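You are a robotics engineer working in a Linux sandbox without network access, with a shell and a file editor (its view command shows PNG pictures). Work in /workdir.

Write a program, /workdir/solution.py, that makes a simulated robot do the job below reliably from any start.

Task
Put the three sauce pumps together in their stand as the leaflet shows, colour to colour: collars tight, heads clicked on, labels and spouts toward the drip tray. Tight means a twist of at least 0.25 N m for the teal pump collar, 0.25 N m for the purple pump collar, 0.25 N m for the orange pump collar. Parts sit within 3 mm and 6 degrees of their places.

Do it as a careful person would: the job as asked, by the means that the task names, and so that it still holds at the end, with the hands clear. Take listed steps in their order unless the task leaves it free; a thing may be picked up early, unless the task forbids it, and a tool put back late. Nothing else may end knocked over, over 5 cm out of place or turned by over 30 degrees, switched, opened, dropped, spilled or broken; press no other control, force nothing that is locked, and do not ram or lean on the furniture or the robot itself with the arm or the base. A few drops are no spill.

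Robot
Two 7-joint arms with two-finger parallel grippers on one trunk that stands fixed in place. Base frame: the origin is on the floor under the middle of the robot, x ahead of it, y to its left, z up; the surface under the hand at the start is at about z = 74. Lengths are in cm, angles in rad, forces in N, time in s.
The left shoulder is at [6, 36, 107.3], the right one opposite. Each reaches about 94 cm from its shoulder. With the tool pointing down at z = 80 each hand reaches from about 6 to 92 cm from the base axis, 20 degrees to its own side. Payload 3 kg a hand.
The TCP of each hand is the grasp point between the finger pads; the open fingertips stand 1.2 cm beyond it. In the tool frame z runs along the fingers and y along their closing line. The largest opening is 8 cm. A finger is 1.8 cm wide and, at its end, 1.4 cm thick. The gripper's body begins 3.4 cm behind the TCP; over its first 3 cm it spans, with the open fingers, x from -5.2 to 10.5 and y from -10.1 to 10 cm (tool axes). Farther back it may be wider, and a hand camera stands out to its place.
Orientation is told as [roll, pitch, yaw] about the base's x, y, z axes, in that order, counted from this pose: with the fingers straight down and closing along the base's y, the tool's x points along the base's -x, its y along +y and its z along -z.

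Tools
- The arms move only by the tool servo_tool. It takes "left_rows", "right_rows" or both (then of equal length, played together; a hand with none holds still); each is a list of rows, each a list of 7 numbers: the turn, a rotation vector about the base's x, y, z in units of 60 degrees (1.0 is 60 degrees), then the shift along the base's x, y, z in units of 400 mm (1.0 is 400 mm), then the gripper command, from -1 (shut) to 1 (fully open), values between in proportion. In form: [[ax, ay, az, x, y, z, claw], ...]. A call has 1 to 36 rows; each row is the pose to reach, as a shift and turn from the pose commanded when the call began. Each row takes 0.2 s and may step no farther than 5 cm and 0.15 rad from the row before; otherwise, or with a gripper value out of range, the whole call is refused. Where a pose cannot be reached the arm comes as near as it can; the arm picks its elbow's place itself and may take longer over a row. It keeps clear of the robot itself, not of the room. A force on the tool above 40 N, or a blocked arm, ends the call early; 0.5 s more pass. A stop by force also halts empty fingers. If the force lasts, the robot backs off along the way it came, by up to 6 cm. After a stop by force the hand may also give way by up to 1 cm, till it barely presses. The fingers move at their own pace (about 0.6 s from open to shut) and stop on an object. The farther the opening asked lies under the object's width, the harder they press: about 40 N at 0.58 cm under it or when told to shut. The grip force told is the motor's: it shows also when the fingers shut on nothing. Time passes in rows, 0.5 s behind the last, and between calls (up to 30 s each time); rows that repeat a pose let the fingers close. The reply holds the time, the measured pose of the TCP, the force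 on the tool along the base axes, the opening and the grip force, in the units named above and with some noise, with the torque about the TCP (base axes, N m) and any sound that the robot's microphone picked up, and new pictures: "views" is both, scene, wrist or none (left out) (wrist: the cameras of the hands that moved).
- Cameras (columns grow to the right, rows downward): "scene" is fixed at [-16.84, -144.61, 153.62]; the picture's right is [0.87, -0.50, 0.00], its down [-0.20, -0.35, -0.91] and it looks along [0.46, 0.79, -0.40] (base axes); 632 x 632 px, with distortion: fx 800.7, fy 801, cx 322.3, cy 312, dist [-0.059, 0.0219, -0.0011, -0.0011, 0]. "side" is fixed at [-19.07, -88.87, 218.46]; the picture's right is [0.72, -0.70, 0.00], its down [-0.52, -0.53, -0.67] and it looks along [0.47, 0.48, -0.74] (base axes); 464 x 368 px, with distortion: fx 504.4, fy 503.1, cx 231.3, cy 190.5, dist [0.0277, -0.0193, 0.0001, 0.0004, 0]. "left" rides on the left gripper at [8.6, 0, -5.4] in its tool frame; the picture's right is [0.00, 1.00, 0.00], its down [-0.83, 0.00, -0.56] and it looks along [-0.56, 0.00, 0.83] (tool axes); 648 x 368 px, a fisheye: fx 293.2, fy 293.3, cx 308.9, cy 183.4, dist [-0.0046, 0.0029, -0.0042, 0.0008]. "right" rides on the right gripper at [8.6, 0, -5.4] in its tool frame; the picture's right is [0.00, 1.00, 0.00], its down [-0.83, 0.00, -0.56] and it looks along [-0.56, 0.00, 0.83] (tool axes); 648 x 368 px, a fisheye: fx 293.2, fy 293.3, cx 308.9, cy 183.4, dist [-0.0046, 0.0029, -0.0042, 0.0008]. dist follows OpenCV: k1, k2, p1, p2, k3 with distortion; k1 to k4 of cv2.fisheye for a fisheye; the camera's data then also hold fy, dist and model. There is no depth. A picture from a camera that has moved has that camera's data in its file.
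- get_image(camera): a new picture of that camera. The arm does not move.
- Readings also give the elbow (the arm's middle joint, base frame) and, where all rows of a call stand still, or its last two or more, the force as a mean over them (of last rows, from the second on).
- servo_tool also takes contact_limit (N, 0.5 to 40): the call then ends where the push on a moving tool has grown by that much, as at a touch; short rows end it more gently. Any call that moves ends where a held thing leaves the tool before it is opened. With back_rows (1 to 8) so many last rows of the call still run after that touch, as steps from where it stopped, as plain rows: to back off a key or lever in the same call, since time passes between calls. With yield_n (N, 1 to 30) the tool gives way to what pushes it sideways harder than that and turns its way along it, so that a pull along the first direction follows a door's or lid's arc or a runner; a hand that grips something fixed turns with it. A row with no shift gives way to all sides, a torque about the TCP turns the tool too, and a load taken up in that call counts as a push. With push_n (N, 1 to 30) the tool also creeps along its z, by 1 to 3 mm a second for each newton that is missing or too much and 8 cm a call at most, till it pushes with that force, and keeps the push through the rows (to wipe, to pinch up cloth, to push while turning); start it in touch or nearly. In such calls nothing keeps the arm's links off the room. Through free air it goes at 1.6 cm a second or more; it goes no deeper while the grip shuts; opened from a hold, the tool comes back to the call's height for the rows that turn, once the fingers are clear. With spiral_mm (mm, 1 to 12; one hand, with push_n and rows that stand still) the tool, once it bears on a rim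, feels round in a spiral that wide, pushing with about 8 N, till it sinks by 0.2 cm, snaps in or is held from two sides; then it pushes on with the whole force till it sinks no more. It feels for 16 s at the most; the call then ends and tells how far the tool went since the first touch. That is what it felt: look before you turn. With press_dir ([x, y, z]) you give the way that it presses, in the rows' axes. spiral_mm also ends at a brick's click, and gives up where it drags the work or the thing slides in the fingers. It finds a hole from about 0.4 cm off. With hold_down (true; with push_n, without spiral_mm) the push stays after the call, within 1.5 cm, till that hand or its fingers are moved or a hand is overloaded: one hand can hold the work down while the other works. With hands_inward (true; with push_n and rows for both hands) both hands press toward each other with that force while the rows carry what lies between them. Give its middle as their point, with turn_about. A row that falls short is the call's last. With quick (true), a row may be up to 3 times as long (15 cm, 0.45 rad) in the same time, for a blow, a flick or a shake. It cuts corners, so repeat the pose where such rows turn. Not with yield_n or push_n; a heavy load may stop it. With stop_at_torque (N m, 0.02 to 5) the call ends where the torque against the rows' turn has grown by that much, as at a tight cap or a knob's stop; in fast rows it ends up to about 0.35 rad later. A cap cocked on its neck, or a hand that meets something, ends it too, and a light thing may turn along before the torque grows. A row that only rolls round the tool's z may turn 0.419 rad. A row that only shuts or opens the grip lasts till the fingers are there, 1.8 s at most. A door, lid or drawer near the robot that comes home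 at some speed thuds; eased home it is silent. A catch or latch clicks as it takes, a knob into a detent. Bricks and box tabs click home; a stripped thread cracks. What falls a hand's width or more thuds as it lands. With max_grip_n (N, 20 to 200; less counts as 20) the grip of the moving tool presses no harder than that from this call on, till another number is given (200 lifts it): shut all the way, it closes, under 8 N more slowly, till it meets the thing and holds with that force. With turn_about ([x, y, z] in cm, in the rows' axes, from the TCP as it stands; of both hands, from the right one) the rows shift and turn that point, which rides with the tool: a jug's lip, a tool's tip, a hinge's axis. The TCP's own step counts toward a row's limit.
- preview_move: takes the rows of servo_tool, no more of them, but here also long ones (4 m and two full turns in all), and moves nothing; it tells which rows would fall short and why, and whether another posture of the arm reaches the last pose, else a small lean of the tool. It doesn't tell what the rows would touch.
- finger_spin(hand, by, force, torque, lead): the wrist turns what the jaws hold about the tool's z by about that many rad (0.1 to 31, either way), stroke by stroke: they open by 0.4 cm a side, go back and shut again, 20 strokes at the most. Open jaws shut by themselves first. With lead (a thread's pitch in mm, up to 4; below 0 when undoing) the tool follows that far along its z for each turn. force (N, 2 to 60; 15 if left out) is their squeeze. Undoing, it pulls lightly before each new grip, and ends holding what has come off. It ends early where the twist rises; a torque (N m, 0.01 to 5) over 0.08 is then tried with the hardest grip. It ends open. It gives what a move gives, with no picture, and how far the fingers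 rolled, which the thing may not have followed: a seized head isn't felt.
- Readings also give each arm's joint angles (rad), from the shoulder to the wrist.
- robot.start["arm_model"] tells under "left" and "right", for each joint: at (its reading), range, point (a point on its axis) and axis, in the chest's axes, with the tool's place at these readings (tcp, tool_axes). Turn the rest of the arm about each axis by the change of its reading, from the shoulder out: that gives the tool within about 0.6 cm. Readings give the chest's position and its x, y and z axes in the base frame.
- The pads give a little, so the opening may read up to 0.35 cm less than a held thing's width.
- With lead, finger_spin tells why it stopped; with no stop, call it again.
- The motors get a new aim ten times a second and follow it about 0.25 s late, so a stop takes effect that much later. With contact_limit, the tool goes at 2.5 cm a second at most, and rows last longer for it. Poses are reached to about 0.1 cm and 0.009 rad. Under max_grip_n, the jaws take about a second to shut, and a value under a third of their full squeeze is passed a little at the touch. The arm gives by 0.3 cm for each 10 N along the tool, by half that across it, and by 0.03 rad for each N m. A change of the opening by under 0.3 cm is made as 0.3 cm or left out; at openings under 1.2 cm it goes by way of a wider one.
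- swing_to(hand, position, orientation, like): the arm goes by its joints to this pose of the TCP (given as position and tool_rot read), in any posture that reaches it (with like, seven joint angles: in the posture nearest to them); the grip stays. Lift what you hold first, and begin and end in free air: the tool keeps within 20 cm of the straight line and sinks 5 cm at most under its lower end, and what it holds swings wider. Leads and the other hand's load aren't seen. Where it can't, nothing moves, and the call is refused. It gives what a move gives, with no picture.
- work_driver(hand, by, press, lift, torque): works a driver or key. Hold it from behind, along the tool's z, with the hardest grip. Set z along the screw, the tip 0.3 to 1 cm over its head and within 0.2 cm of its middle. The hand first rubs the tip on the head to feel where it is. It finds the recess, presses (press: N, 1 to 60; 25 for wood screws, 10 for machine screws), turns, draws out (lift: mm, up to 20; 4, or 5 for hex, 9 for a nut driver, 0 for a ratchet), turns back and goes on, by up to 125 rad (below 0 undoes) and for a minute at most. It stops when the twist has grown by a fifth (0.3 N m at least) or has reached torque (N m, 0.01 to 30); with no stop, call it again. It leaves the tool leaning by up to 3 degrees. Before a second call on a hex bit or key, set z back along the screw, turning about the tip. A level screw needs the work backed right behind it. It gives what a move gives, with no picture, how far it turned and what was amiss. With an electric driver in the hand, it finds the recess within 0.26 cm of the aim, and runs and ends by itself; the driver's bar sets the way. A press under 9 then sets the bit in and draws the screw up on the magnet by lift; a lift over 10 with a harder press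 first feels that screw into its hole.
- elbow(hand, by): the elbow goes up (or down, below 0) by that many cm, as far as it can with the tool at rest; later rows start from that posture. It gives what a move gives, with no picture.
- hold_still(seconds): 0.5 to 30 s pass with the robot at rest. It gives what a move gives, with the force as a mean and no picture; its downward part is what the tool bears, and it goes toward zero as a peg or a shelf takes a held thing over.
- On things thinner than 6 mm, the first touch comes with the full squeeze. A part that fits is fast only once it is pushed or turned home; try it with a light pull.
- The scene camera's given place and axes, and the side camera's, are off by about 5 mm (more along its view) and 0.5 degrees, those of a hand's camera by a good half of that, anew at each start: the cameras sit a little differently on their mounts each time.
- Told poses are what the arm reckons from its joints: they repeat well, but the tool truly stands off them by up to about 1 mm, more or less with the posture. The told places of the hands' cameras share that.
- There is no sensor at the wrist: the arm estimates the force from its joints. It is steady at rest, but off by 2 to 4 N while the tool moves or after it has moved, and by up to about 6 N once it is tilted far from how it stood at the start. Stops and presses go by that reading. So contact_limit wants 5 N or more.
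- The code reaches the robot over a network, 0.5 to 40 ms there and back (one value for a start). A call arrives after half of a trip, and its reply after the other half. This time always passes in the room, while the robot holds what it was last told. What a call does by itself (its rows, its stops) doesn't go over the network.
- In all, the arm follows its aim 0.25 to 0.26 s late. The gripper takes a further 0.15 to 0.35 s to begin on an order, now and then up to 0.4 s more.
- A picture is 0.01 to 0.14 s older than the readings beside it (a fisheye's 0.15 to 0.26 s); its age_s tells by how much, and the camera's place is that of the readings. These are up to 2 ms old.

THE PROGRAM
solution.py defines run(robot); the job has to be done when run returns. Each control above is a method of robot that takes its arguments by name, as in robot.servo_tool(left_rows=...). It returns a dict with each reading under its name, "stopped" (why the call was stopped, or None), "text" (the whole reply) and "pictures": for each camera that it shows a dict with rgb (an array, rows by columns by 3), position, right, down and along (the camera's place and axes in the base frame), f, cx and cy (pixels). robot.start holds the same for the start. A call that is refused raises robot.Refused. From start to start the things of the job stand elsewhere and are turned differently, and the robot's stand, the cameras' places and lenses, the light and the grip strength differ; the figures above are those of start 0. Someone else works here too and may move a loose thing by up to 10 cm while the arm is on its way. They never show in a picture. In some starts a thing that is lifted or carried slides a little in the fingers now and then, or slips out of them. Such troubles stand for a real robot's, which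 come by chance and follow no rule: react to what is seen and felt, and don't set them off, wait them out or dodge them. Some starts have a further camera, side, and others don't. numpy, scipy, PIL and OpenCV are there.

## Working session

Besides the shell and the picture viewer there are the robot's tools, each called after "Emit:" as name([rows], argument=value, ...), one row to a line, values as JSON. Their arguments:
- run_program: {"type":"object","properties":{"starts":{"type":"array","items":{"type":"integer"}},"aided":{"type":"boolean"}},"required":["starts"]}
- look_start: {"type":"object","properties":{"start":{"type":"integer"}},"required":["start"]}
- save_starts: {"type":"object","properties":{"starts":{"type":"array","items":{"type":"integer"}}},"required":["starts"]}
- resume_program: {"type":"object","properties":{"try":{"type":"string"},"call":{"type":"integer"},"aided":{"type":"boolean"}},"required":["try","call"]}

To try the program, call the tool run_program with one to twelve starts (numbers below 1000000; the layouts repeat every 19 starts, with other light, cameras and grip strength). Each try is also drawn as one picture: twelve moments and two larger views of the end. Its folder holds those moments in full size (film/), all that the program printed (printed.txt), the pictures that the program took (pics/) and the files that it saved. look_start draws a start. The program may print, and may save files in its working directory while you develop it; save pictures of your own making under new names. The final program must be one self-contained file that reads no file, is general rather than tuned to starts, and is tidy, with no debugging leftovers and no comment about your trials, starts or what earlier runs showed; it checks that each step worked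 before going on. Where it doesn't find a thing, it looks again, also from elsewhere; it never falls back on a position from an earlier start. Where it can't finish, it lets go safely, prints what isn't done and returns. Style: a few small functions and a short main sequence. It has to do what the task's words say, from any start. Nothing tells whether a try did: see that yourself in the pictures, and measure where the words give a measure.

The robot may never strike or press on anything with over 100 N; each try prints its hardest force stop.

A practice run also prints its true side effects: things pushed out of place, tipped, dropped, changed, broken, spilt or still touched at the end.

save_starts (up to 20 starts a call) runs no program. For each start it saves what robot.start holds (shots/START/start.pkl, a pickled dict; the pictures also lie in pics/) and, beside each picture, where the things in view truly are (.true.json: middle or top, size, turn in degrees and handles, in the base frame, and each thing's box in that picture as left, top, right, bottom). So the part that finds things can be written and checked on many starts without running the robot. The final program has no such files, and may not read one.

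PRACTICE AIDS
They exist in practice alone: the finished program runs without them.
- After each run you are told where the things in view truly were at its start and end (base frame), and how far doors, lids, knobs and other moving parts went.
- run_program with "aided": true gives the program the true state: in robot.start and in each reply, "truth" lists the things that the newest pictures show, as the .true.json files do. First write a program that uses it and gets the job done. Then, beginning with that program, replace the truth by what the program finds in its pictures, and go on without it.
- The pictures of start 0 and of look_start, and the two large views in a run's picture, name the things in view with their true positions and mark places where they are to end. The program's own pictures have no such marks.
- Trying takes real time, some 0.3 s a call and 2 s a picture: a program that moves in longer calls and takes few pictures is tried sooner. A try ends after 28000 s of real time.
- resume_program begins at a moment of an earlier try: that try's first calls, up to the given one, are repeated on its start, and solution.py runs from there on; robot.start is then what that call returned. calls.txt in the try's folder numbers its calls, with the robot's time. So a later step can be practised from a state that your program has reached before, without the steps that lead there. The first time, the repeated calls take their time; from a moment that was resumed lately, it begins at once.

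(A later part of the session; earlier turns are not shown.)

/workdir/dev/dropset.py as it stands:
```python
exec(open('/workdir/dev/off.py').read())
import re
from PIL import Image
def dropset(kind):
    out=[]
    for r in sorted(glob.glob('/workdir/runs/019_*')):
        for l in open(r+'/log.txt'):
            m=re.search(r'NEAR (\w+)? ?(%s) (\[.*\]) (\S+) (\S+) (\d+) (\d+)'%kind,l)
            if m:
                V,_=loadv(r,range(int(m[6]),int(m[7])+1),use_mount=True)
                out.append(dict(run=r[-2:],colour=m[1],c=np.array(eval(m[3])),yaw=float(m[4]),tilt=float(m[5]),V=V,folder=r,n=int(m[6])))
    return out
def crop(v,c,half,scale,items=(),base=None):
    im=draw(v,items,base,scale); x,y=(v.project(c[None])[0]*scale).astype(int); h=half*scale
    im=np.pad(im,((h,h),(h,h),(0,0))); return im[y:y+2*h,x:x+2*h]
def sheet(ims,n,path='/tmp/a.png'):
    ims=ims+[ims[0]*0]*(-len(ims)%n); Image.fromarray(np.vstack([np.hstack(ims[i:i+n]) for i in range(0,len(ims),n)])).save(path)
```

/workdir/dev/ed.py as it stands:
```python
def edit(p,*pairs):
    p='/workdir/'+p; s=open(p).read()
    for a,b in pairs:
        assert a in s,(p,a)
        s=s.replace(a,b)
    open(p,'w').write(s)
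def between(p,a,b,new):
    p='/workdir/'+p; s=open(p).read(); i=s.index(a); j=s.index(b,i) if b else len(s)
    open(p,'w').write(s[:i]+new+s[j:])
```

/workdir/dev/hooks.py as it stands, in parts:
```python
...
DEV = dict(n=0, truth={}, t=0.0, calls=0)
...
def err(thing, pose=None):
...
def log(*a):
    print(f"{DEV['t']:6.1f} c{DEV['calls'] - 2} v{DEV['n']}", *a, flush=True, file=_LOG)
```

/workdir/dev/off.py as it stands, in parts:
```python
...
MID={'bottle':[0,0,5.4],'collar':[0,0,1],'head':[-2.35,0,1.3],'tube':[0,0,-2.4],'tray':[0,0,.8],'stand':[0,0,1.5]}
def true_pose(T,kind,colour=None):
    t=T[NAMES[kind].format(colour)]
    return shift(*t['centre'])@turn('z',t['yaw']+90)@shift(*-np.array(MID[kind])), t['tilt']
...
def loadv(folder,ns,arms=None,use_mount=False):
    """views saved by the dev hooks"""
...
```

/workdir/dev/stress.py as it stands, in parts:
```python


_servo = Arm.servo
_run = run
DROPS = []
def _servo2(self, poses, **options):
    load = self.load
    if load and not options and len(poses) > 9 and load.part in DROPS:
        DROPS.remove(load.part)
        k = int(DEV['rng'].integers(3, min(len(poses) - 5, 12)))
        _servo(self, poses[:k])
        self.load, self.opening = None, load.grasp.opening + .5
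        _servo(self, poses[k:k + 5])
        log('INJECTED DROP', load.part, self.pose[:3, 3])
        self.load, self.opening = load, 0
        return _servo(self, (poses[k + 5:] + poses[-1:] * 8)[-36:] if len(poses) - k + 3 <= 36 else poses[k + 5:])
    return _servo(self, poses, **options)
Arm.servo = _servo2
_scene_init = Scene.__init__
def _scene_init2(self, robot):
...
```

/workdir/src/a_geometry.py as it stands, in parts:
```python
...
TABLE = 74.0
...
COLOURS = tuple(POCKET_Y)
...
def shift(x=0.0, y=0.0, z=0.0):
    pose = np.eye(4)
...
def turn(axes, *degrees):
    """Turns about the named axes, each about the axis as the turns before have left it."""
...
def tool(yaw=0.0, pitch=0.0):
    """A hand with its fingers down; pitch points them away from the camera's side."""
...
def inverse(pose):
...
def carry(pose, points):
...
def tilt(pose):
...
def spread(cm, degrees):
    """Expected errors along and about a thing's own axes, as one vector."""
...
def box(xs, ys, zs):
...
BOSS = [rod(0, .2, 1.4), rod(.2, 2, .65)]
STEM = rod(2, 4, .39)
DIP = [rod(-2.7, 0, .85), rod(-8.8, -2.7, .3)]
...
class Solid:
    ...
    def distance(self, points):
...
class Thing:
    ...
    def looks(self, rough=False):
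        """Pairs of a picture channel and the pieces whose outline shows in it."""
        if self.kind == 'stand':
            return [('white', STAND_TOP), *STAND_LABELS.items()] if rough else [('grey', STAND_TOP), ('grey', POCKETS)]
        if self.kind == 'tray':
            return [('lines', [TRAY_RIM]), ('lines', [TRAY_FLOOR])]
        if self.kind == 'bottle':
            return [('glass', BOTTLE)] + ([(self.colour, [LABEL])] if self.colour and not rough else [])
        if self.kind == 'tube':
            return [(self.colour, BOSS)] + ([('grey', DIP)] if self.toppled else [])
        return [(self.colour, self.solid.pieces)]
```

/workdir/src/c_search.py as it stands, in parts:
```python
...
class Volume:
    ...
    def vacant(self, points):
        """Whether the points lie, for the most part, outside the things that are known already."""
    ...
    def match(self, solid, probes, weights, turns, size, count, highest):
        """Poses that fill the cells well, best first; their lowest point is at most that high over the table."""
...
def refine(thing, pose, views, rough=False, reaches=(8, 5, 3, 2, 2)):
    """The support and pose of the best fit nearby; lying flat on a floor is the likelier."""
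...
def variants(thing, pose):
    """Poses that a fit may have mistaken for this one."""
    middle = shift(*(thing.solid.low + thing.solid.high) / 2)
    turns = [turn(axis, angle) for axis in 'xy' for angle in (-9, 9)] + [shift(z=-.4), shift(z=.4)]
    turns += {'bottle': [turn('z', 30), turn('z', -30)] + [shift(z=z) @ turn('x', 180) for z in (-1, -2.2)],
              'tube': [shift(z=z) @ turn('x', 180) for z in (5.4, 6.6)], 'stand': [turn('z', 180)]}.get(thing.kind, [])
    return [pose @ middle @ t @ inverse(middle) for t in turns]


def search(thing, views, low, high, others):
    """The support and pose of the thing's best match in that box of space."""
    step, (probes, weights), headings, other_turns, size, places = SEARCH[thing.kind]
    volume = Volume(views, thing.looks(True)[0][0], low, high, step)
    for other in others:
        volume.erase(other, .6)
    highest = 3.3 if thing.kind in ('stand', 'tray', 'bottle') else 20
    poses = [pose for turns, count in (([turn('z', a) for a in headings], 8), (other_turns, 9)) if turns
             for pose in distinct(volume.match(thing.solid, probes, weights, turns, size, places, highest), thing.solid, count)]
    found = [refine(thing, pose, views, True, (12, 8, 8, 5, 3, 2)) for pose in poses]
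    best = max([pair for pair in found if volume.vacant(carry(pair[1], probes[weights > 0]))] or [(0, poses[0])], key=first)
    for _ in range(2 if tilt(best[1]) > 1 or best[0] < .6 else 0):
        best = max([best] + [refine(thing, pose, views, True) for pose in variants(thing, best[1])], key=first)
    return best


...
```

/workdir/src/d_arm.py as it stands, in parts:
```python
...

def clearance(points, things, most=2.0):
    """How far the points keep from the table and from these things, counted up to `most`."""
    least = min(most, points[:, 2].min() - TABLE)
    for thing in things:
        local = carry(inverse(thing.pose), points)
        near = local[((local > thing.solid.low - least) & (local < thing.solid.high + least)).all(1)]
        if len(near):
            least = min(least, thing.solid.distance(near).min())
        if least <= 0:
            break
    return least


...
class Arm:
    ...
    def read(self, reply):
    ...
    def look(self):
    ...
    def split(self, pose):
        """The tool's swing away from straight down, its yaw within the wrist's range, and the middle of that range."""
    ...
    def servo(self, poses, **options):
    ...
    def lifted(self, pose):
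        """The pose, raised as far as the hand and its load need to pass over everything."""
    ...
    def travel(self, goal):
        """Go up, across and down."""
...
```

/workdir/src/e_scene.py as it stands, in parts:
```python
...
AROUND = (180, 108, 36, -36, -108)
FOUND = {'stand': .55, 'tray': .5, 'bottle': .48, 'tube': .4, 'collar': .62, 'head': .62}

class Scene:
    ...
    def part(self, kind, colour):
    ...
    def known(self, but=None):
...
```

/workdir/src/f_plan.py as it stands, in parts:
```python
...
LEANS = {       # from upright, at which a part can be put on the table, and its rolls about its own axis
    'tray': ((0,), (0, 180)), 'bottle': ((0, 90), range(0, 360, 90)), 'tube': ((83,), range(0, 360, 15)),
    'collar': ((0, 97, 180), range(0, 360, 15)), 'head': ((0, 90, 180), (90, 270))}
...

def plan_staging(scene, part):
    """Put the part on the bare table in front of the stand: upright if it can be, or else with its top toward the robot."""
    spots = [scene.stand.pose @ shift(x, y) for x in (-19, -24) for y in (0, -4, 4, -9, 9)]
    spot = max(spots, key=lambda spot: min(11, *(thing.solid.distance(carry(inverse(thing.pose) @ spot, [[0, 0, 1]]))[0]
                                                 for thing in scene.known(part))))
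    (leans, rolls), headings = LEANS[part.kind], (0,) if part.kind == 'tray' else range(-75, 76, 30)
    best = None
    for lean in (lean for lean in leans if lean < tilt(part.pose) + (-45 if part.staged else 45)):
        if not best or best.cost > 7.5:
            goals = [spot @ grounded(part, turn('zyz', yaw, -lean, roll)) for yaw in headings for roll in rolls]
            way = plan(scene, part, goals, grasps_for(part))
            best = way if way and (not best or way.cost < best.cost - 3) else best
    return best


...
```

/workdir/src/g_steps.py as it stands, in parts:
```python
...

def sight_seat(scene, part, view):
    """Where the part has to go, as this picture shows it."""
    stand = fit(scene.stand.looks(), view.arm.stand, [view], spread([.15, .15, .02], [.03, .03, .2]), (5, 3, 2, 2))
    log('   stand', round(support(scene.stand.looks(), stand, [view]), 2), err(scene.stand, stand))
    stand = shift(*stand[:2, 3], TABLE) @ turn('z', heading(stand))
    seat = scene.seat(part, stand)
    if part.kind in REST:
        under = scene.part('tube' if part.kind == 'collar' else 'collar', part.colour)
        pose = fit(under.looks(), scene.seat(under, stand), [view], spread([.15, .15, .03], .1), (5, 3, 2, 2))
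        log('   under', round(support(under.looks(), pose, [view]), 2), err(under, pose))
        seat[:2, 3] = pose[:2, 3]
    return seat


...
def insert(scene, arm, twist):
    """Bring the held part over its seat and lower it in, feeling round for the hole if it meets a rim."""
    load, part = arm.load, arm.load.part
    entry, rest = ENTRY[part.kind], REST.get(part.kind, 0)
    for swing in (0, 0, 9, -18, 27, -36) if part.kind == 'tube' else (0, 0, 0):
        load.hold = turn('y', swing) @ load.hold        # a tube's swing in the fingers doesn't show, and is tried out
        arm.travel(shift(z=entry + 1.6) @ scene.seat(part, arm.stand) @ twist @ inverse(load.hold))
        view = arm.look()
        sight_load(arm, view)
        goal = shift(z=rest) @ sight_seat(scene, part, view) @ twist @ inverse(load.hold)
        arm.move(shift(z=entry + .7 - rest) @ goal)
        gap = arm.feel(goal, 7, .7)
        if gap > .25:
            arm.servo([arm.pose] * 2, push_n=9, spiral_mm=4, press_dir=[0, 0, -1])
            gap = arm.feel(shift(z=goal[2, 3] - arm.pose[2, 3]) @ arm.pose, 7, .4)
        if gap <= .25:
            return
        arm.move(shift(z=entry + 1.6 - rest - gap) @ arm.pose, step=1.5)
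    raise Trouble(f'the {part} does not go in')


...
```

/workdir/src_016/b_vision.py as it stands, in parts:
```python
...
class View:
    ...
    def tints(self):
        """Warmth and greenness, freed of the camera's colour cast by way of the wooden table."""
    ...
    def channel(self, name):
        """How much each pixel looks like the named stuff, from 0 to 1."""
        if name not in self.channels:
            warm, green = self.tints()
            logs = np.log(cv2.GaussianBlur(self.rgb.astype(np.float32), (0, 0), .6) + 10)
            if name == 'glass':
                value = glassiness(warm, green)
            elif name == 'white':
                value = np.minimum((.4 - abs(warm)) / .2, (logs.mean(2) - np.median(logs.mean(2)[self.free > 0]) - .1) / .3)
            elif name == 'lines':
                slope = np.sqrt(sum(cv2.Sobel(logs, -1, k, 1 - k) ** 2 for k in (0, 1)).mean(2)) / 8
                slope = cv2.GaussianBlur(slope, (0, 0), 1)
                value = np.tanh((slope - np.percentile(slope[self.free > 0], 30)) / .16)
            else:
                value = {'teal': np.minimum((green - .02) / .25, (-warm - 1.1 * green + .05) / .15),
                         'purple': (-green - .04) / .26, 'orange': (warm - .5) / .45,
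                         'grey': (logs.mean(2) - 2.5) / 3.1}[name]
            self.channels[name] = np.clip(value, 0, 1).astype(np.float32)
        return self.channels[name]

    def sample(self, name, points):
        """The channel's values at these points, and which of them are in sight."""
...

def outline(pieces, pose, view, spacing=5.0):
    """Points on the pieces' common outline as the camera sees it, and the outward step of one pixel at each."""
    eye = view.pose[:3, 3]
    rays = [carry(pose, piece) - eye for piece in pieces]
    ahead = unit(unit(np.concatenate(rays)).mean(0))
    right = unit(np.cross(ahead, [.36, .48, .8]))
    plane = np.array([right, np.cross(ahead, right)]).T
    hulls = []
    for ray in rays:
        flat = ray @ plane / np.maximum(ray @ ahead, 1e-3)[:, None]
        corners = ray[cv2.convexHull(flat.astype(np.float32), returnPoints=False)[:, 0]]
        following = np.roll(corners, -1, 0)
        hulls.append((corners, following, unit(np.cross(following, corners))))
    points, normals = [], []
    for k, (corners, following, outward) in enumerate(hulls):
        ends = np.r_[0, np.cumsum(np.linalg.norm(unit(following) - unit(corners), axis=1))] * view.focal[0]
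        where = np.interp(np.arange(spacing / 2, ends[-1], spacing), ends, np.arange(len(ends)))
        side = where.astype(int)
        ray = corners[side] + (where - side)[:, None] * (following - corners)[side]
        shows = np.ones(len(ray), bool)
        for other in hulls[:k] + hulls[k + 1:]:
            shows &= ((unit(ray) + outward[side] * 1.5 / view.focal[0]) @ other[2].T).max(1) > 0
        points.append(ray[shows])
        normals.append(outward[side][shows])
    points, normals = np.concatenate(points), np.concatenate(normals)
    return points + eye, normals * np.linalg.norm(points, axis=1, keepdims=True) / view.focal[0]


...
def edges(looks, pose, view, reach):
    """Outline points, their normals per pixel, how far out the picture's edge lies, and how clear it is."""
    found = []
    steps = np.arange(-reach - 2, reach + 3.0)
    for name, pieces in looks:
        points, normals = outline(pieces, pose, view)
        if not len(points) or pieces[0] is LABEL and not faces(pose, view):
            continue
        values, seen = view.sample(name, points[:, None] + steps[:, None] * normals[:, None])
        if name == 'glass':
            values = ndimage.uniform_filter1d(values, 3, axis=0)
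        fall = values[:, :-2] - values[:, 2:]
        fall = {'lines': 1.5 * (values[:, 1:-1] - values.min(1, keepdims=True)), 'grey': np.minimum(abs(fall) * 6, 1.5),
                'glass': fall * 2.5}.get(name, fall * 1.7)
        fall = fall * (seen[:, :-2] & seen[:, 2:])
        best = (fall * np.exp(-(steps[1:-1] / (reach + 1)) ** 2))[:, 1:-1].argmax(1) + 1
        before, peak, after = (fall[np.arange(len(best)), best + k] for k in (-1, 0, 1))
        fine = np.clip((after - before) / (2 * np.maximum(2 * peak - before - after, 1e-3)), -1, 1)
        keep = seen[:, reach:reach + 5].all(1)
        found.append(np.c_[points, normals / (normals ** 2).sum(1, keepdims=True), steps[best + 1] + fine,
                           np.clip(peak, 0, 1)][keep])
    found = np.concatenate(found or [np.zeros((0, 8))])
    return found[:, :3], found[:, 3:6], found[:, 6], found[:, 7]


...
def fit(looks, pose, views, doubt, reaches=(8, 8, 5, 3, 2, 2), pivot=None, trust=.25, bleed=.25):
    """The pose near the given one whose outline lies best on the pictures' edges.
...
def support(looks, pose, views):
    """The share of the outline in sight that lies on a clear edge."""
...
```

View /workdir/tmp/a.png

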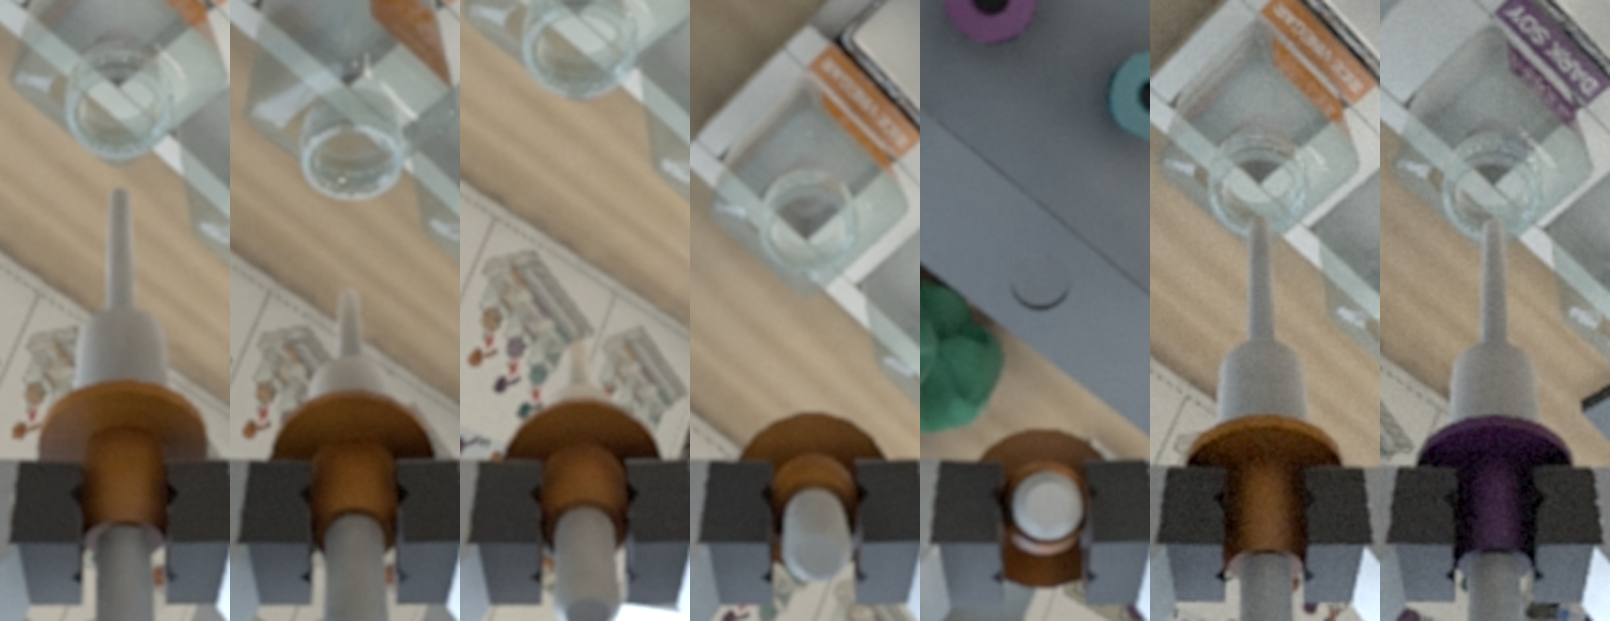

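```bash
cd /workdir && export OMP_NUM_THREADS=1 OPENBLAS_NUM_THREADS=1 && cp -r src src_020 && python - <<'E'
exec(open('dev/ed.py').read())
edit('src/a_geometry.py',
('''        """Pairs of a picture channel and the pieces whose outline shows in it."""''','''        """For each picture channel: its name, the pieces whose outline shows in it, and any that stand before them."""'''),
("return [(self.colour, BOSS)] + ([('grey', DIP)] if self.toppled else [])","return [(self.colour, BOSS, STEM), ('grey', [STEM])] + ([('grey', DIP)] if self.toppled else [])"))
edit('src/b_vision.py',
("def outline(pieces, pose, view, spacing=5.0):","def outline(pieces, before, pose, view, spacing=5.0):"),
("rays = [carry(pose, piece) - eye for piece in pieces]","rays = [carry(pose, piece) - eye for piece in pieces + before]"),
("in enumerate(hulls):\n        ends","in enumerate(hulls[:len(pieces)]):\n        ends"),
("""    for name, pieces in looks:
        points, normals = outline(pieces, pose, view)""","""    for name, pieces, *before in looks:
        points, normals = outline(pieces, before, pose, view)"""))
E
cat > dev/t22.py <<'E'
exec(open('/workdir/dev/off.py').read())
import re,os
for d in sorted(glob.glob('runs/020_*')+glob.glob('runs/017_*')+glob.glob('runs/016_*'))[int(sys.argv[1])::2]:
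    L=open(d+'/log.txt').read().split('\n'); out=[]
    mount=None
    for l in L:
        m=re.match(r'\s*(\S+) c\d+ v(\d+) +(scan|near) (\w+) tube',l)
        if not m or float(m[1])>150: continue
        n=int(m[2]); V,arms=loadv(d,range(7,12) if m[3]=='scan' else range(n-3,n+1),use_mount=True)
        T={}
        for v in V: T.update(v.T)
        tp,_=true_pose(T,'tube',m[4]); th=Thing('tube',m[4]); c=tp[:3,3]
        s,p=search(th,V,c-[5,5,11.2],c+[5,5,4],[])
        free=fit(th.looks(),tp@turn('xy',5,5),V,spread(1,15),(8,5,3,2,2))
        out.append(f"{m[4][0]}{m[3][0]} {s:.2f} t{tilt(p):.0f} e{np.linalg.norm(p[:3,3]-c):.2f} ft{tilt(free):.1f}")
    print(d[5:],' | '.join(out),flush=True)
E
(python dev/t22.py 1 > tmp/f1.txt 2>&1 &); python dev/t22.py 0; sleep 15; cat tmp/f1.txt
```

```text
016_start57 os 0.69 t0 e0.07 ft1.8 | on 0.70 t0 e0.08 ft0.8 | ps 0.85 t0 e0.09 ft1.0 | ts 0.90 t0 e0.06 ft0.7
016_start59 os 0.69 t0 e0.06 ft1.6 | on 0.72 t0 e0.07 ft1.1 | ps 0.86 t0 e0.09 ft0.6 | ts 0.90 t0 e0.08 ft0.7
016_start61 os 0.69 t0 e0.12 ft1.1 | on 0.74 t0 e0.08 ft1.0 | ps 0.87 t0 e0.13 ft1.3 | ts 0.91 t0 e0.16 ft0.3
017_start63 os 0.68 t0 e0.06 ft1.8 | on 0.69 t0 e0.06 ft0.9 | ps 0.87 t0 e0.09 ft0.8 | ts 0.91 t0 e0.06 ft0.6
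017_start65 os 0.63 t0 e0.11 ft1.8 | on 0.64 t0 e0.15 ft0.5 | ps 0.84 t0 e0.16 ft0.9 | ts 0.86 t0 e0.13 ft0.7
020_start77 os 0.65 t0 e0.04 ft1.8 | on 0.63 t0 e0.06 ft0.2 | ps 0.85 t0 e0.02 ft0.7 | ts 0.90 t0 e0.00 ft0.7
020_start80 os 0.65 t0 e0.08 ft1.4 | on 0.68 t0 e0.12 ft0.2 | ps 0.83 t0 e0.10 ft0.9 | ts 0.86 t0 e0.13 ft1.0 | tn 0.87 t0 e0.11 ft0.5
020_start83 os 0.68 t0 e0.10 ft1.2 | on 0.71 t0 e0.05 ft0.7 | ps 0.85 t0 e0.04 ft0.7 | ts 0.91 t0 e0.09 ft0.7
016_start58 os 0.64 t0 e0.07 ft1.5 | on 0.65 t0 e0.02 ft1.0 | ps 0.86 t0 e0.05 ft0.8 | ts 0.89 t0 e0.05 ft0.8
016_start60 os 0.69 t0 e0.06 ft1.7 | on 0.73 t0 e0.03 ft0.3 | ps 0.90 t0 e0.03 ft1.0 | ts 0.91 t0 e0.06 ft0.8
016_start64 os 0.64 t0 e0.10 ft1.4 | on 0.68 t0 e0.09 ft1.1 | ps 0.85 t0 e0.14 ft0.9 | ts 0.90 t0 e0.10 ft0.8
017_start64 os 0.64 t1 e0.15 ft1.2 | on 0.67 t0 e0.09 ft0.4 | ps 0.84 t0 e0.15 ft0.8 | ts 0.90 t0 e0.09 ft1.0
017_start79 os 0.67 t0 e0.06 ft1.5 | on 0.73 t0 e0.08 ft1.4 | ps 0.90 t0 e0.07 ft0.5 | ts 0.89 t0 e0.09 ft0.8
020_start78 os 0.63 t0 e0.10 ft1.6 | on 0.67 t0 e0.04 ft0.3 | ps 0.84 t0 e0.10 ft0.8 | ts 0.87 t0 e0.06 ft0.7
020_start82 os 0.77 t0 e0.07 ft1.2 | on 0.70 t0 e0.14 ft0.8 | ps 0.87 t0 e0.12 ft1.0 | ts 0.90 t0 e0.06 ft0.9
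020_start84 os 0.67 t0 e0.10 ft2.4 | on 0.67 t0 e0.11 ft0.8 | ps 0.88 t0 e0.12 ft1.0 | ts 0.89 t0 e0.09 ft0.6
```

```bash
cd /workdir && export OMP_NUM_THREADS=1 OPENBLAS_NUM_THREADS=1 && cat dev/t13.py; (python dev/t13.py tube > tmp/f1.txt 2>&1 &); cat > dev/t23.py <<'E'
exec(open('/workdir/dev/off.py').read())
import re,os
def evidence(looks,pose,view,bar):
    _,_,misses,weights=edges(looks,pose,view,3)
    return (np.minimum(weights*2,1)*np.exp(-(misses/2)**4)-bar).sum()
for d in sorted(glob.glob('runs/020_*')+glob.glob('runs/017_*')+glob.glob('runs/016_*')):
    out=[]
    for l in open(d+'/log.txt'):
        m=re.match(r'\s*(\S+) c\d+ v(\d+) +in hand',l)
        if not m: continue
        V,arms=loadv(d,[int(m[2])],use_mount=True); v=V[0]
        if 'tube' not in v.p['load']: continue
        c=v.p['load'].split()[0]; hold=v.p['hold']
        # undo any swing
        z=hold[:3,2]; sw=np.degrees(np.arctan2(-z[0],-z[2])); base=turn('y',-sw)@hold
        t=v.T.get(f'{c} pump tube')
        looks=[(c,BOSS,STEM),('grey',[STEM]),('grey',DIP,*BOSS)]
        A=np.arange(-60,61,1.5)
        S=np.array([evidence(looks,v.tool@turn('y',a)@base,v,.55) for a in A])
        k=S.argmax(); k0=abs(A-sw).argmin()
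        out.append(f"{c[0]} sw{sw:.0f} T{t['tilt'] if t else -1}: {A[k]:.0f} ({S[k]:.0f} vs {S[k0]:.0f})")
    print(d[5:],' | '.join(out),flush=True)
E
python dev/t23.py; sleep 45; cat tmp/f1.txt
```

```text
exec(open('/workdir/dev/dropset.py').read())
def shown(pose,views):
    return sum(support([('grey', [rim])], pose, [view]) for rim, side in ((COLLAR_HOLE, 1), (COLLAR_MOUTH, -1))
                   for view in views if side * unit(carry(inverse(pose), view.pose[:3, 3]))[2] > .35)
kind=sys.argv[1]
for d in dropset(kind):
  Vfar,_=loadv(d['folder'],range(d['n']-5,d['n']),use_mount=True)
  out=[]
  for V,r in ((d['V'],4+(SOLIDS[kind].high-SOLIDS[kind].low).max()/2),(Vfar,14)):
    T={}
    for v in V: T.update(v.T)
    others=[]
    for k in ('collar','head','stand'):
        for c in COLOURS:
            if NAMES[k].format(c) in T and (k,c)!=(kind,d['colour']) and T[NAMES[k].format(c)]['tilt']<20: others.append(Thing(k,c,true_pose(T,k,c)[0]))
    th=Thing(kind,d['colour']); c=d['c']; t=time.time()
    s,p=search(th,V,[*c[:2]-r,TABLE],[*c[:2]+r,TABLE+(15 if kind=='tube' else 6)],others)
    out.append(f"{s:.2f} tilt {tilt(p):.0f}/{d['tilt']:.0f} err {carry(p,MID[kind])-c}"+(f" {shown(p,V):.1f}>{shown(p@OVER,V):.1f}" if kind=='collar' else f' {time.time()-t:.0f}s'))
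  print(d['run'],d['colour'],*out,sep=' | ',flush=True)
016_start57 o sw-0 T5: -44 (-6 vs -13) | p sw-0 T0: -46 (-7 vs -18) | t sw0 T2: -44 (-6 vs -17)
016_start58 o sw10 T5: -39 (-6 vs -22) | p sw10 T1: 0 (2 vs -9) | t sw20 T3: 16 (-5 vs -8)
016_start59 o sw-0 T0: -9 (2 vs -4) | p sw10 T1: 6 (-6 vs -11) | t sw20 T0: -42 (-4 vs -7)
016_start60 o sw10 T0: -45 (-6 vs -14) | p sw10 T0: -45 (-6 vs -25) | t sw20 T0: -40 (-6 vs -29)
016_start61 o sw0 T1: -10 (-1 vs -15) | p sw10 T1: 9 (-1 vs -4) | t sw10 T2: -48 (-5 vs -21)
016_start64 o sw10 T6: -42 (-6 vs -25) | p sw-0 T0: 0 (-7 vs -7) | t sw10 T0: 2 (-6 vs -12)
017_start63 o sw10 T0: 0 (-5 vs -14) | p sw-0 T0: -6 (-4 vs -11) | t sw10 T0: -3 (-3 vs -25)
017_start64 o sw10 T3: -44 (-5 vs -17) | t sw10 T0: -46 (-7 vs -14)
017_start65 o sw0 T1: -45 (-7 vs -23) | p sw10 T1: -44 (-6 vs -26) | t sw20 T0: -44 (-5 vs -35)
017_start79 o sw10 T4: -42 (-5 vs -19) | p sw10 T0: 2 (-4 vs -12) | t sw20 T1: -39 (-5 vs -18)
020_start77 o sw10 T10: -45 (-3 vs -26) | o sw10 T27: -10 (-3 vs -37) | o sw19 T45: -57 (-5 vs -41) | o sw1 T27: -57 (-4 vs -37) | o sw28 T69: -56 (-4 vs -42) | o sw-8 T33: -56 (-5 vs -35) | o sw-8 T36: -33 (-4 vs -28) | p sw10 T0: 9 (-6 vs -7) | t sw20 T2: 18 (-0 vs -7)
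020_start78 o sw10 T5: -2 (-5 vs -13) | p sw10 T1: -44 (-7 vs -19) | t sw20 T0: -45 (-5 vs -19)
020_start80 o sw0 T0: -3 (-1 vs -1) | p sw10 T2: 6 (-2 vs -5) | t sw10 T0: 0 (-1 vs -14)
020_start82 o sw-0 T1: -10 (-6 vs -11) | p sw-0 T0: -38 (-5 vs -21) | t sw10 T1: -44 (-5 vs -22)
020_start83 o sw0 T0: -6 (6 vs 2) | p sw-0 T0: -3 (2 vs -1) | t sw10 T0: -45 (-5 vs -12)
020_start84 o sw0 T8: -38 (-4 vs -18) | o sw0 T10: -10 (-3 vs -23) | o sw9 T20: -12 (2 vs -31) | o sw-9 T8: -34 (-4 vs -8) | o sw18 T36: -42 (-3 vs -30) | o sw-18 T1: -42 (-3 vs -13) | p sw10 T0: -44 (-5 vs -22) | t sw20 T3: -42 (-6 vs -16)
66 | orange | 0.27 tilt 24/75 err [ 6.06 -3.62  5.72] 2s | 0.75 tilt 75/75 err [ 0.03 -0.13  0.16] 3s
66 | purple | 0.25 tilt 95/89 err [-4.06  3.61  0.52] 2s | 0.27 tilt 79/89 err [-3.58  3.08 -0.84] 2s
66 | teal | 0.72 tilt 91/91 err [-0.   -0.05  0.16] 1s | 0.60 tilt 91/91 err [ 0.02 -0.02  0.15] 2s
72 | orange | 0.79 tilt 83/83 err [ 0.03 -0.03  0.16] 2s | 0.71 tilt 84/83 err [ 0.02 -0.01  0.17] 2s
72 | purple | 0.87 tilt 0/0 err [ 0.01 -0.04  0.  ] 1s | 0.84 tilt 0/0 err [ 0.01 -0.05  0.  ] 2s
72 | teal | 0.72 tilt 83/83 err [ 0.05 -0.09  0.08] 2s | 0.42 tilt 65/83 err [-15.33  11.87  -3.08] 2s
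75 | orange | 0.21 tilt 91/83 err [-2.26  4.9   0.59] 2s | 0.77 tilt 85/83 err [ 0.   -0.18  0.17] 2s
75 | purple | 0.88 tilt 0/0 err [ 0.03 -0.08  0.  ] 1s | 0.83 tilt 1/0 err [ 0.01 -0.08  0.12] 2s
75 | teal | 0.74 tilt 83/82 err [ 0.12 -0.07  0.17] 2s | 0.73 tilt 83/82 err [ 0.09 -0.09  0.15] 2s
81 | orange | 0.23 tilt 91/89 err [0.19 5.39 0.57] 2s | 0.27 tilt 98/89 err [-4.56  2.83  0.47] 2s
81 | purple | 0.73 tilt 78/77 err [ 0.01 -0.07  0.14] 2s | 0.78 tilt 78/77 err [-0.02 -0.07  0.18] 2s
81 | teal | 0.82 tilt 23/23 err [-0.04 -0.13  0.05] 2s | 0.76 tilt 23/23 err [-0.03 -0.1   0.08] 2s
```

```bash
cd /workdir && export OMP_NUM_THREADS=1 OPENBLAS_NUM_THREADS=1 && python - <<'E'
exec(open('dev/ed.py').read())
edit('src/c_search.py',
("""              'tube': [shift(z=z) @ turn('x', 180) for z in (5.4, 6.6)], 'stand': [turn('z', 180)]}.get(thing.kind, [])
    return [pose @ middle @ t @ inverse(middle) for t in turns]
""","""              'stand': [turn('z', 180)]}.get(thing.kind, [])
    lying = [shift(*carry(pose, [0, 0, .6])) @ turn('zy', yaw, 85) @ shift(z=-.6) for yaw in range(0, 360, 20) if thing.kind == 'tube']
    return [pose @ middle @ t @ inverse(middle) for t in turns] + lying
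"""))
E
(python dev/t13.py tube > tmp/f1.txt 2>&1 &); cat > dev/t24.py <<'E'
exec(open('/workdir/dev/off.py').read())
for ns,r in ((range(58,63),14),(range(63,67),10.4)):
    V,arms=loadv('runs/020_start77',ns,use_mount=True); T={}
    for v in V: T.update(v.T)
    others=[Thing(k,c,true_pose(T,k,c)[0]) for k in ('head',) for c in COLOURS]+[Thing('rack',pose=shift(77.8,-24,85.2))]
    c=np.array([77.4,-24.3]); s,p=search(Thing('tube','orange'),V,[*c-r,TABLE],[*c+r,TABLE+15],others)
    print(s,carry(p,MID['tube']),tilt(p),T['orange pump tube']['centre'])
V,arms=loadv('runs/020_start77',[51,52,53,54,55,56],use_mount=True)
V+=loadv('runs/020_start84',[int(l.split()[2][1:]) for l in open('runs/020_start84/log.txt') if 'in hand' in l][5:11],use_mount=True)[0]
for v in V:
    warm,_=v.tints(); v.channels['pale']=np.clip((.38-warm)/.15,0,1).astype(np.float32)
    hold=v.p['hold']
    def shown(a):
        pose=v.tool@turn('y',a)@hold
        pts=carry(pose,box([0],[-.1,0,.1],np.r_[np.linspace(-4,-8.6,8),np.linspace(-9,-10,8)])).reshape(3,16,3)
        val,seen=v.sample('pale',pts); return val[:,:8].mean()-val[:,8:].mean()
    A=np.arange(-45,46); S=np.array([shown(a) for a in A]); p=v.tool@turn('y',A[S.argmax()])@hold
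    t=v.T['orange pump tube']
    print(v.n,A[S.argmax()],S.max().round(2),tilt(p).round(),t['tilt'],carry(p,MID['tube'])-t['centre'])
E
python dev/t24.py; sleep 75; cat tmp/f1.txt
```

```text
0.269529207760874 [ 62.29 -10.09  85.24] 81.31726999527167 [79.6, -22.8, 86.0]
0.7692064460020734 [ 79.6  -22.85  86.12] 85.79924506128084 [79.6, -22.8, 86.0]
51 45 0.94 45.0 10 [-2.49 -2.57  1.37]
52 45 0.92 45.0 27 [-3.33 -3.3   0.92]
53 -27 0.96 27.0 45 [-0.55 -0.57 -0.53]
54 -23 0.81 23.0 27 [0.08 0.03 0.  ]
55 -22 0.97 22.0 69 [-1.53 -1.5  -1.88]
56 43 0.87 43.0 33 [-3.31 -3.28  0.79]
54 44 0.64 44.0 8 [-2.12 -2.44  1.27]
55 45 0.69 45.0 10 [-2.35 -2.51  1.19]
56 -18 0.93 18.0 20 [ 0.16  0.07 -0.12]
57 43 0.81 43.0 8 [-2.18 -2.22  1.04]
58 -25 0.95 25.0 36 [-0.28 -0.35 -0.28]
59 41 0.8 41.0 1 [-1.74 -1.72  1.01]
66 | orange | 0.27 tilt 24/75 err [ 6.06 -3.62  5.72] 3s | 0.75 tilt 75/75 err [ 0.03 -0.13  0.16] 4s
66 | purple | 0.62 tilt 90/89 err [ 0.01 -0.05  0.16] 2s | 0.42 tilt 88/89 err [-4.63 -3.44 -0.23] 3s
66 | teal | 0.72 tilt 91/91 err [-0.   -0.05  0.16] 2s | 0.60 tilt 91/91 err [ 0.02 -0.02  0.15] 3s
72 | orange | 0.79 tilt 83/83 err [ 0.03 -0.03  0.16] 3s | 0.72 tilt 84/83 err [ 0.01 -0.01  0.17] 3s
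72 | purple | 0.87 tilt 0/0 err [ 0.01 -0.04  0.  ] 1s | 0.84 tilt 0/0 err [ 0.01 -0.05  0.  ] 1s
72 | teal | 0.72 tilt 83/83 err [ 0.05 -0.09  0.08] 3s | 0.42 tilt 69/83 err [-15.56  12.15  -2.98] 3s
75 | orange | 0.81 tilt 84/83 err [ 0.04 -0.02  0.16] 3s | 0.77 tilt 85/83 err [ 0.   -0.18  0.17] 3s
75 | purple | 0.88 tilt 0/0 err [ 0.03 -0.08  0.  ] 1s | 0.83 tilt 1/0 err [ 0.01 -0.08  0.12] 1s
75 | teal | 0.74 tilt 83/82 err [ 0.12 -0.07  0.17] 2s | 0.73 tilt 83/82 err [ 0.09 -0.09  0.15] 3s
81 | orange | 0.66 tilt 89/89 err [0.05 0.   0.14] 3s | 0.64 tilt 90/89 err [ 0.02 -0.03  0.1 ] 3s
81 | purple | 0.74 tilt 77/77 err [-0.   -0.06  0.13] 3s | 0.78 tilt 78/77 err [-0.02 -0.07  0.18] 3s
81 | teal | 0.82 tilt 23/23 err [-0.04 -0.13  0.05] 2s | 0.76 tilt 23/23 err [-0.03 -0.1   0.08] 3s
```

```bash
cd /workdir && export OMP_NUM_THREADS=1 OPENBLAS_NUM_THREADS=1 && python - <<'E'
exec(open('dev/ed.py').read())
edit('src/c_search.py',
("""    best = max([pair for pair in found if volume.vacant(carry(pair[1], probes[weights > 0]))] or [(0, poses[0])], key=first)
    for _ in range(2 if tilt(best[1]) > 1 or best[0] < .6 else 0):
        best = max([best] + [refine(thing, pose, views, True) for pose in variants(thing, best[1])], key=first)
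    return best
""","""    for count in (3, 1, 0):
        found = [pair for pair in found if volume.vacant(carry(pair[1], probes[weights > 0]))] or [(0, poses[0])]
        found.sort(key=first, reverse=True)
        if tilt(found[0][1]) < 1 and found[0][0] > .6:
            break
        places = [carry(pose, probes[weights > 0].mean(0)) for _, pose in found]
        leaders = [pose for k, (_, pose) in enumerate(found) if all(np.linalg.norm(places[k] - p) > 3 for p in places[:k])]
        found += [refine(thing, variant, views, True) for pose in leaders[:count] for variant in variants(thing, pose)]
    return found[0]
"""))
edit('src/b_vision.py',
("""                         'grey': (logs""","""                         'pale': (.38 - warm) / .15, 'grey': (logs"""))
edit('src/e_scene.py',("'tube': .4,","'tube': .5,"))
edit('src/f_plan.py',
('''def plan_staging(scene, part):
    """Put the part on the bare table in front of the stand: upright if it can be, or else with its top toward the robot."""
    spots = [scene.stand.pose @ shift(x, y) for x in (-19, -24) for y in (0, -4, 4, -9, 9)]
    spot = max(spots, key=lambda spot: min(11, *(thing.solid.distance(carry(inverse(thing.pose) @ spot, [[0, 0, 1]]))[0]
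                                                 for thing in scene.known(part))))
    (leans, rolls), headings = LEANS[part.kind], (0,) if part.kind == 'tray' else range(-75, 76, 30)
    best = None
''','''def bare_spot(scene, part):
    """A place on the table in front of the stand, away from the other things."""
    spots = [scene.stand.pose @ shift(x, y) for x in (-19, -24) for y in (0, -4, 4, -9, 9)]
    return max(spots, key=lambda spot: clearance(carry(spot, [[0, 0, 1]]), scene.known(part), 11, -np.inf))


def plan_staging(scene, part):
    """Put the part on the bare table: upright if it can be, or else with its top toward the robot."""
    (leans, rolls), headings = LEANS[part.kind], (0,) if part.kind == 'tray' else range(-75, 76, 30)
    spot, best = bare_spot(scene, part), None
'''))
edit('src/d_arm.py',
("def clearance(points, things, most=2.0):","def clearance(points, things, most=2.0, floor=TABLE):"),
("points[:, 2].min() - TABLE)","points[:, 2].min() - floor)"))
edit('src/g_steps.py',
('''def sight_seat(''','''def sight_swing(scene, arm):
    """Measure how far a held tube has swung between the fingers, by where its tip shows against the bare table."""
    load = arm.load
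    arm.travel(arm.lifted(shift(*(bare_spot(scene, load.part) - arm.pose)[:3, 3]) @ arm.pose))
    view = arm.look()
    probes = box([-.1, 0, .1], [0], np.r_[np.linspace(-4, -8.6, 8), np.linspace(-9, -10, 8)]).reshape(3, 16, 3)

    def shown(hold):
        values = view.sample('pale', carry(arm.pose @ hold, probes))[0]
        return values[:, :8].mean() - values[:, 8:].mean()
    hold = max((shift(z=.45) @ turn('y', swing) @ shift(z=-.45) @ load.hold for swing in range(-30, 31)), key=shown)
    log('   swing', round(shown(hold), 2), 'was', err(load.part, arm.pose @ load.hold), 'now', err(load.part, arm.pose @ hold))
    if shown(hold) > .5:
        load.hold = hold


def sight_seat('''),
("""    for swing in (0, 0, 9, -18, 27, -36) if part.kind == 'tube' else (0, 0, 0):
        load.hold = turn('y', swing) @ load.hold        # a tube's swing in the fingers doesn't show, and is tried out
        arm.travel(""","""    for tries in range(3):
        if part.kind == 'tube' and (tries or tilt(load.origin) > 3):
            sight_swing(scene, arm)
        arm.travel("""),
("""        if gap > .25:
            arm.servo(""","""        if .25 < gap < 5.6:
            arm.servo("""))
E
(python dev/t13.py tube > tmp/f1.txt 2>&1 &); cat > dev/t25.py <<'E'
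exec(open('/workdir/dev/off.py').read())
import re
for d in sorted(glob.glob('runs/020_*')+glob.glob('runs/017_*')):
    out=[]; cur=None
    for l in open(d+'/log.txt'):
        m=re.match(r'\s*\S+ c\d+ v\d+ (seat|stage) (\w+) (\w+)',l)
        if m: cur=(m[2],m[3])
        m=re.match(r'\s*(\S+) c\d+ v(\d+) +(confirm|in hand|let go|under)',l)
        if not m or cur[0]!='orange' or cur[1]!=('collar' if m[3]=='under' else 'tube'): continue
        V,arms=loadv(d,[int(m[2])],use_mount=True); v=V[0]
        if 'orange pump tube' not in v.T: continue
        tp,tl=true_pose(v.T,'tube','orange')
        if tl>3: continue
        th=Thing('tube','orange',tp); p=fit(th.looks(),tp,[v],spread([.15,.15,.03],.1),(5,3,2,2))
        out.append(f"{m[3][0]} {support(th.looks(),p,[v]):.2f} {(p-tp)[:2,3]}")
    print(d[5:],' | '.join(out),flush=True)
E
python dev/t25.py; sleep 120; cat tmp/f1.txt
```

```text
017_start63 c 0.56 [0.06 0.03] | c 0.49 [0.09 0.09] | i 0.73 [0.1  0.14] | l 0.60 [ 0.04 -0.01] | u 0.49 [-0.01  0.06]
017_start64 c 0.41 [0.07 0.01] | c 0.46 [0.01 0.11] | i 0.73 [-0.04 -0.06] | l 0.47 [-0.    0.05] | u 0.50 [0.03 0.07]
017_start65 c 0.46 [0.05 0.08] | c 0.49 [-0.    0.13] | i 0.61 [-0.11  0.09] | l 0.54 [-0.02  0.18] | u 0.34 [0.09 0.13]
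017_start79 c 0.53 [0.05 0.  ] | c 0.43 [0.12 0.08] | l 0.51 [0.1  0.04] | u 0.53 [0.06 0.02]
020_start77 c 0.46 [0.   0.05] | c 0.35 [0.11 0.02]
020_start78 c 0.53 [ 0.04 -0.02] | c 0.51 [0.01 0.01] | l 0.49 [-0.01  0.03] | u 0.42 [0.01 0.02]
020_start80 c 0.55 [0.13 0.02] | c 0.47 [0.14 0.08] | i 0.70 [0.01 0.08] | l 0.54 [0.07 0.11] | u 0.58 [0.17 0.09]
020_start82 c 0.47 [0.09 0.09] | c 0.45 [0.09 0.13] | c 0.53 [0.08 0.08] | c 0.52 [0.11 0.13] | i 0.68 [0.02 0.26] | l 0.46 [0.11 0.14] | u 0.45 [0.08 0.13]
020_start83 c 0.54 [ 0.04 -0.03] | c 0.40 [ 0.07 -0.02] | i 0.74 [ 0.1  -0.02] | l 0.57 [0.08 0.02] | u 0.58 [0.04 0.03]
020_start84 c 0.56 [0.1  0.01] | c 0.52 [0.2  0.08] | i 0.63 [0.02 0.08] | l 0.68 [0.05 0.05] | u 0.54 [0.12 0.04]
66 | orange | 0.78 tilt 75/75 err [ 0.02 -0.12  0.13] 5s | 0.75 tilt 75/75 err [ 0.03 -0.13  0.16] 7s
66 | purple | 0.62 tilt 90/89 err [ 0.01 -0.05  0.16] 5s | 0.61 tilt 91/89 err [-0.01 -0.04  0.16] 6s
66 | teal | 0.72 tilt 91/91 err [-0.   -0.05  0.16] 5s | 0.60 tilt 91/91 err [ 0.02 -0.02  0.15] 6s
72 | orange | 0.79 tilt 83/83 err [ 0.03 -0.03  0.16] 5s | 0.72 tilt 84/83 err [ 0.01 -0.01  0.17] 7s
72 | purple | 0.87 tilt 0/0 err [ 0.01 -0.04  0.  ] 1s | 0.84 tilt 0/0 err [ 0.01 -0.05  0.  ] 2s
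72 | teal | 0.72 tilt 83/83 err [ 0.05 -0.09  0.08] 5s | 0.42 tilt 69/83 err [-15.56  12.15  -2.98] 6s
75 | orange | 0.81 tilt 84/83 err [ 0.04 -0.02  0.16] 5s | 0.77 tilt 85/83 err [ 0.   -0.18  0.17] 6s
75 | purple | 0.88 tilt 0/0 err [ 0.03 -0.08  0.  ] 1s | 0.83 tilt 1/0 err [ 0.01 -0.08  0.12] 2s
75 | teal | 0.74 tilt 83/82 err [ 0.12 -0.07  0.17] 5s | 0.73 tilt 83/82 err [ 0.09 -0.09  0.15] 7s
81 | orange | 0.66 tilt 89/89 err [0.05 0.   0.14] 6s | 0.64 tilt 90/89 err [ 0.02 -0.03  0.1 ] 6s
81 | purple | 0.74 tilt 77/77 err [-0.   -0.06  0.13] 5s | 0.78 tilt 78/77 err [-0.02 -0.07  0.18] 7s
```

```bash
cd /workdir && export OMP_NUM_THREADS=1 OPENBLAS_NUM_THREADS=1 && python - <<'E'
exec(open('dev/ed.py').read())
edit('src/e_scene.py',("'tube': .5,","'tube': .45,"))
edit('src/g_steps.py',
("""    arm.travel(arm.lifted(shift(*(bare_spot(scene, load.part) - arm.pose)[:3, 3]) @ arm.pose))
""","""    arm.travel(shift(*(bare_spot(scene, load.part) - arm.pose @ load.hold)[:3, 3] + [0, 0, 13]) @ arm.pose)
"""),
("if part.kind == 'tube' and (tries or tilt(load.origin) > 3):","if tries and part.kind == 'tube':"))
E
cat >> dev/stress.py <<'E'
_take = take
def take(scene, arm, part, grasp):
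    _take(scene, arm, part, grasp)
    if part.kind == 'tube' and part not in DROPS and not DEV.get('swung') and not part.toppled:
        DEV['swung'] = True; a = DEV['rng'].choice([-11, 11])
        arm.load.hold = shift(z=.45) @ turn('y', a) @ shift(z=-.45) @ arm.load.hold
        log('INJECTED SWING', a)
E
./build.sh dev/hooks.py dev/stress.py
```

```text
1447 solution.py
```

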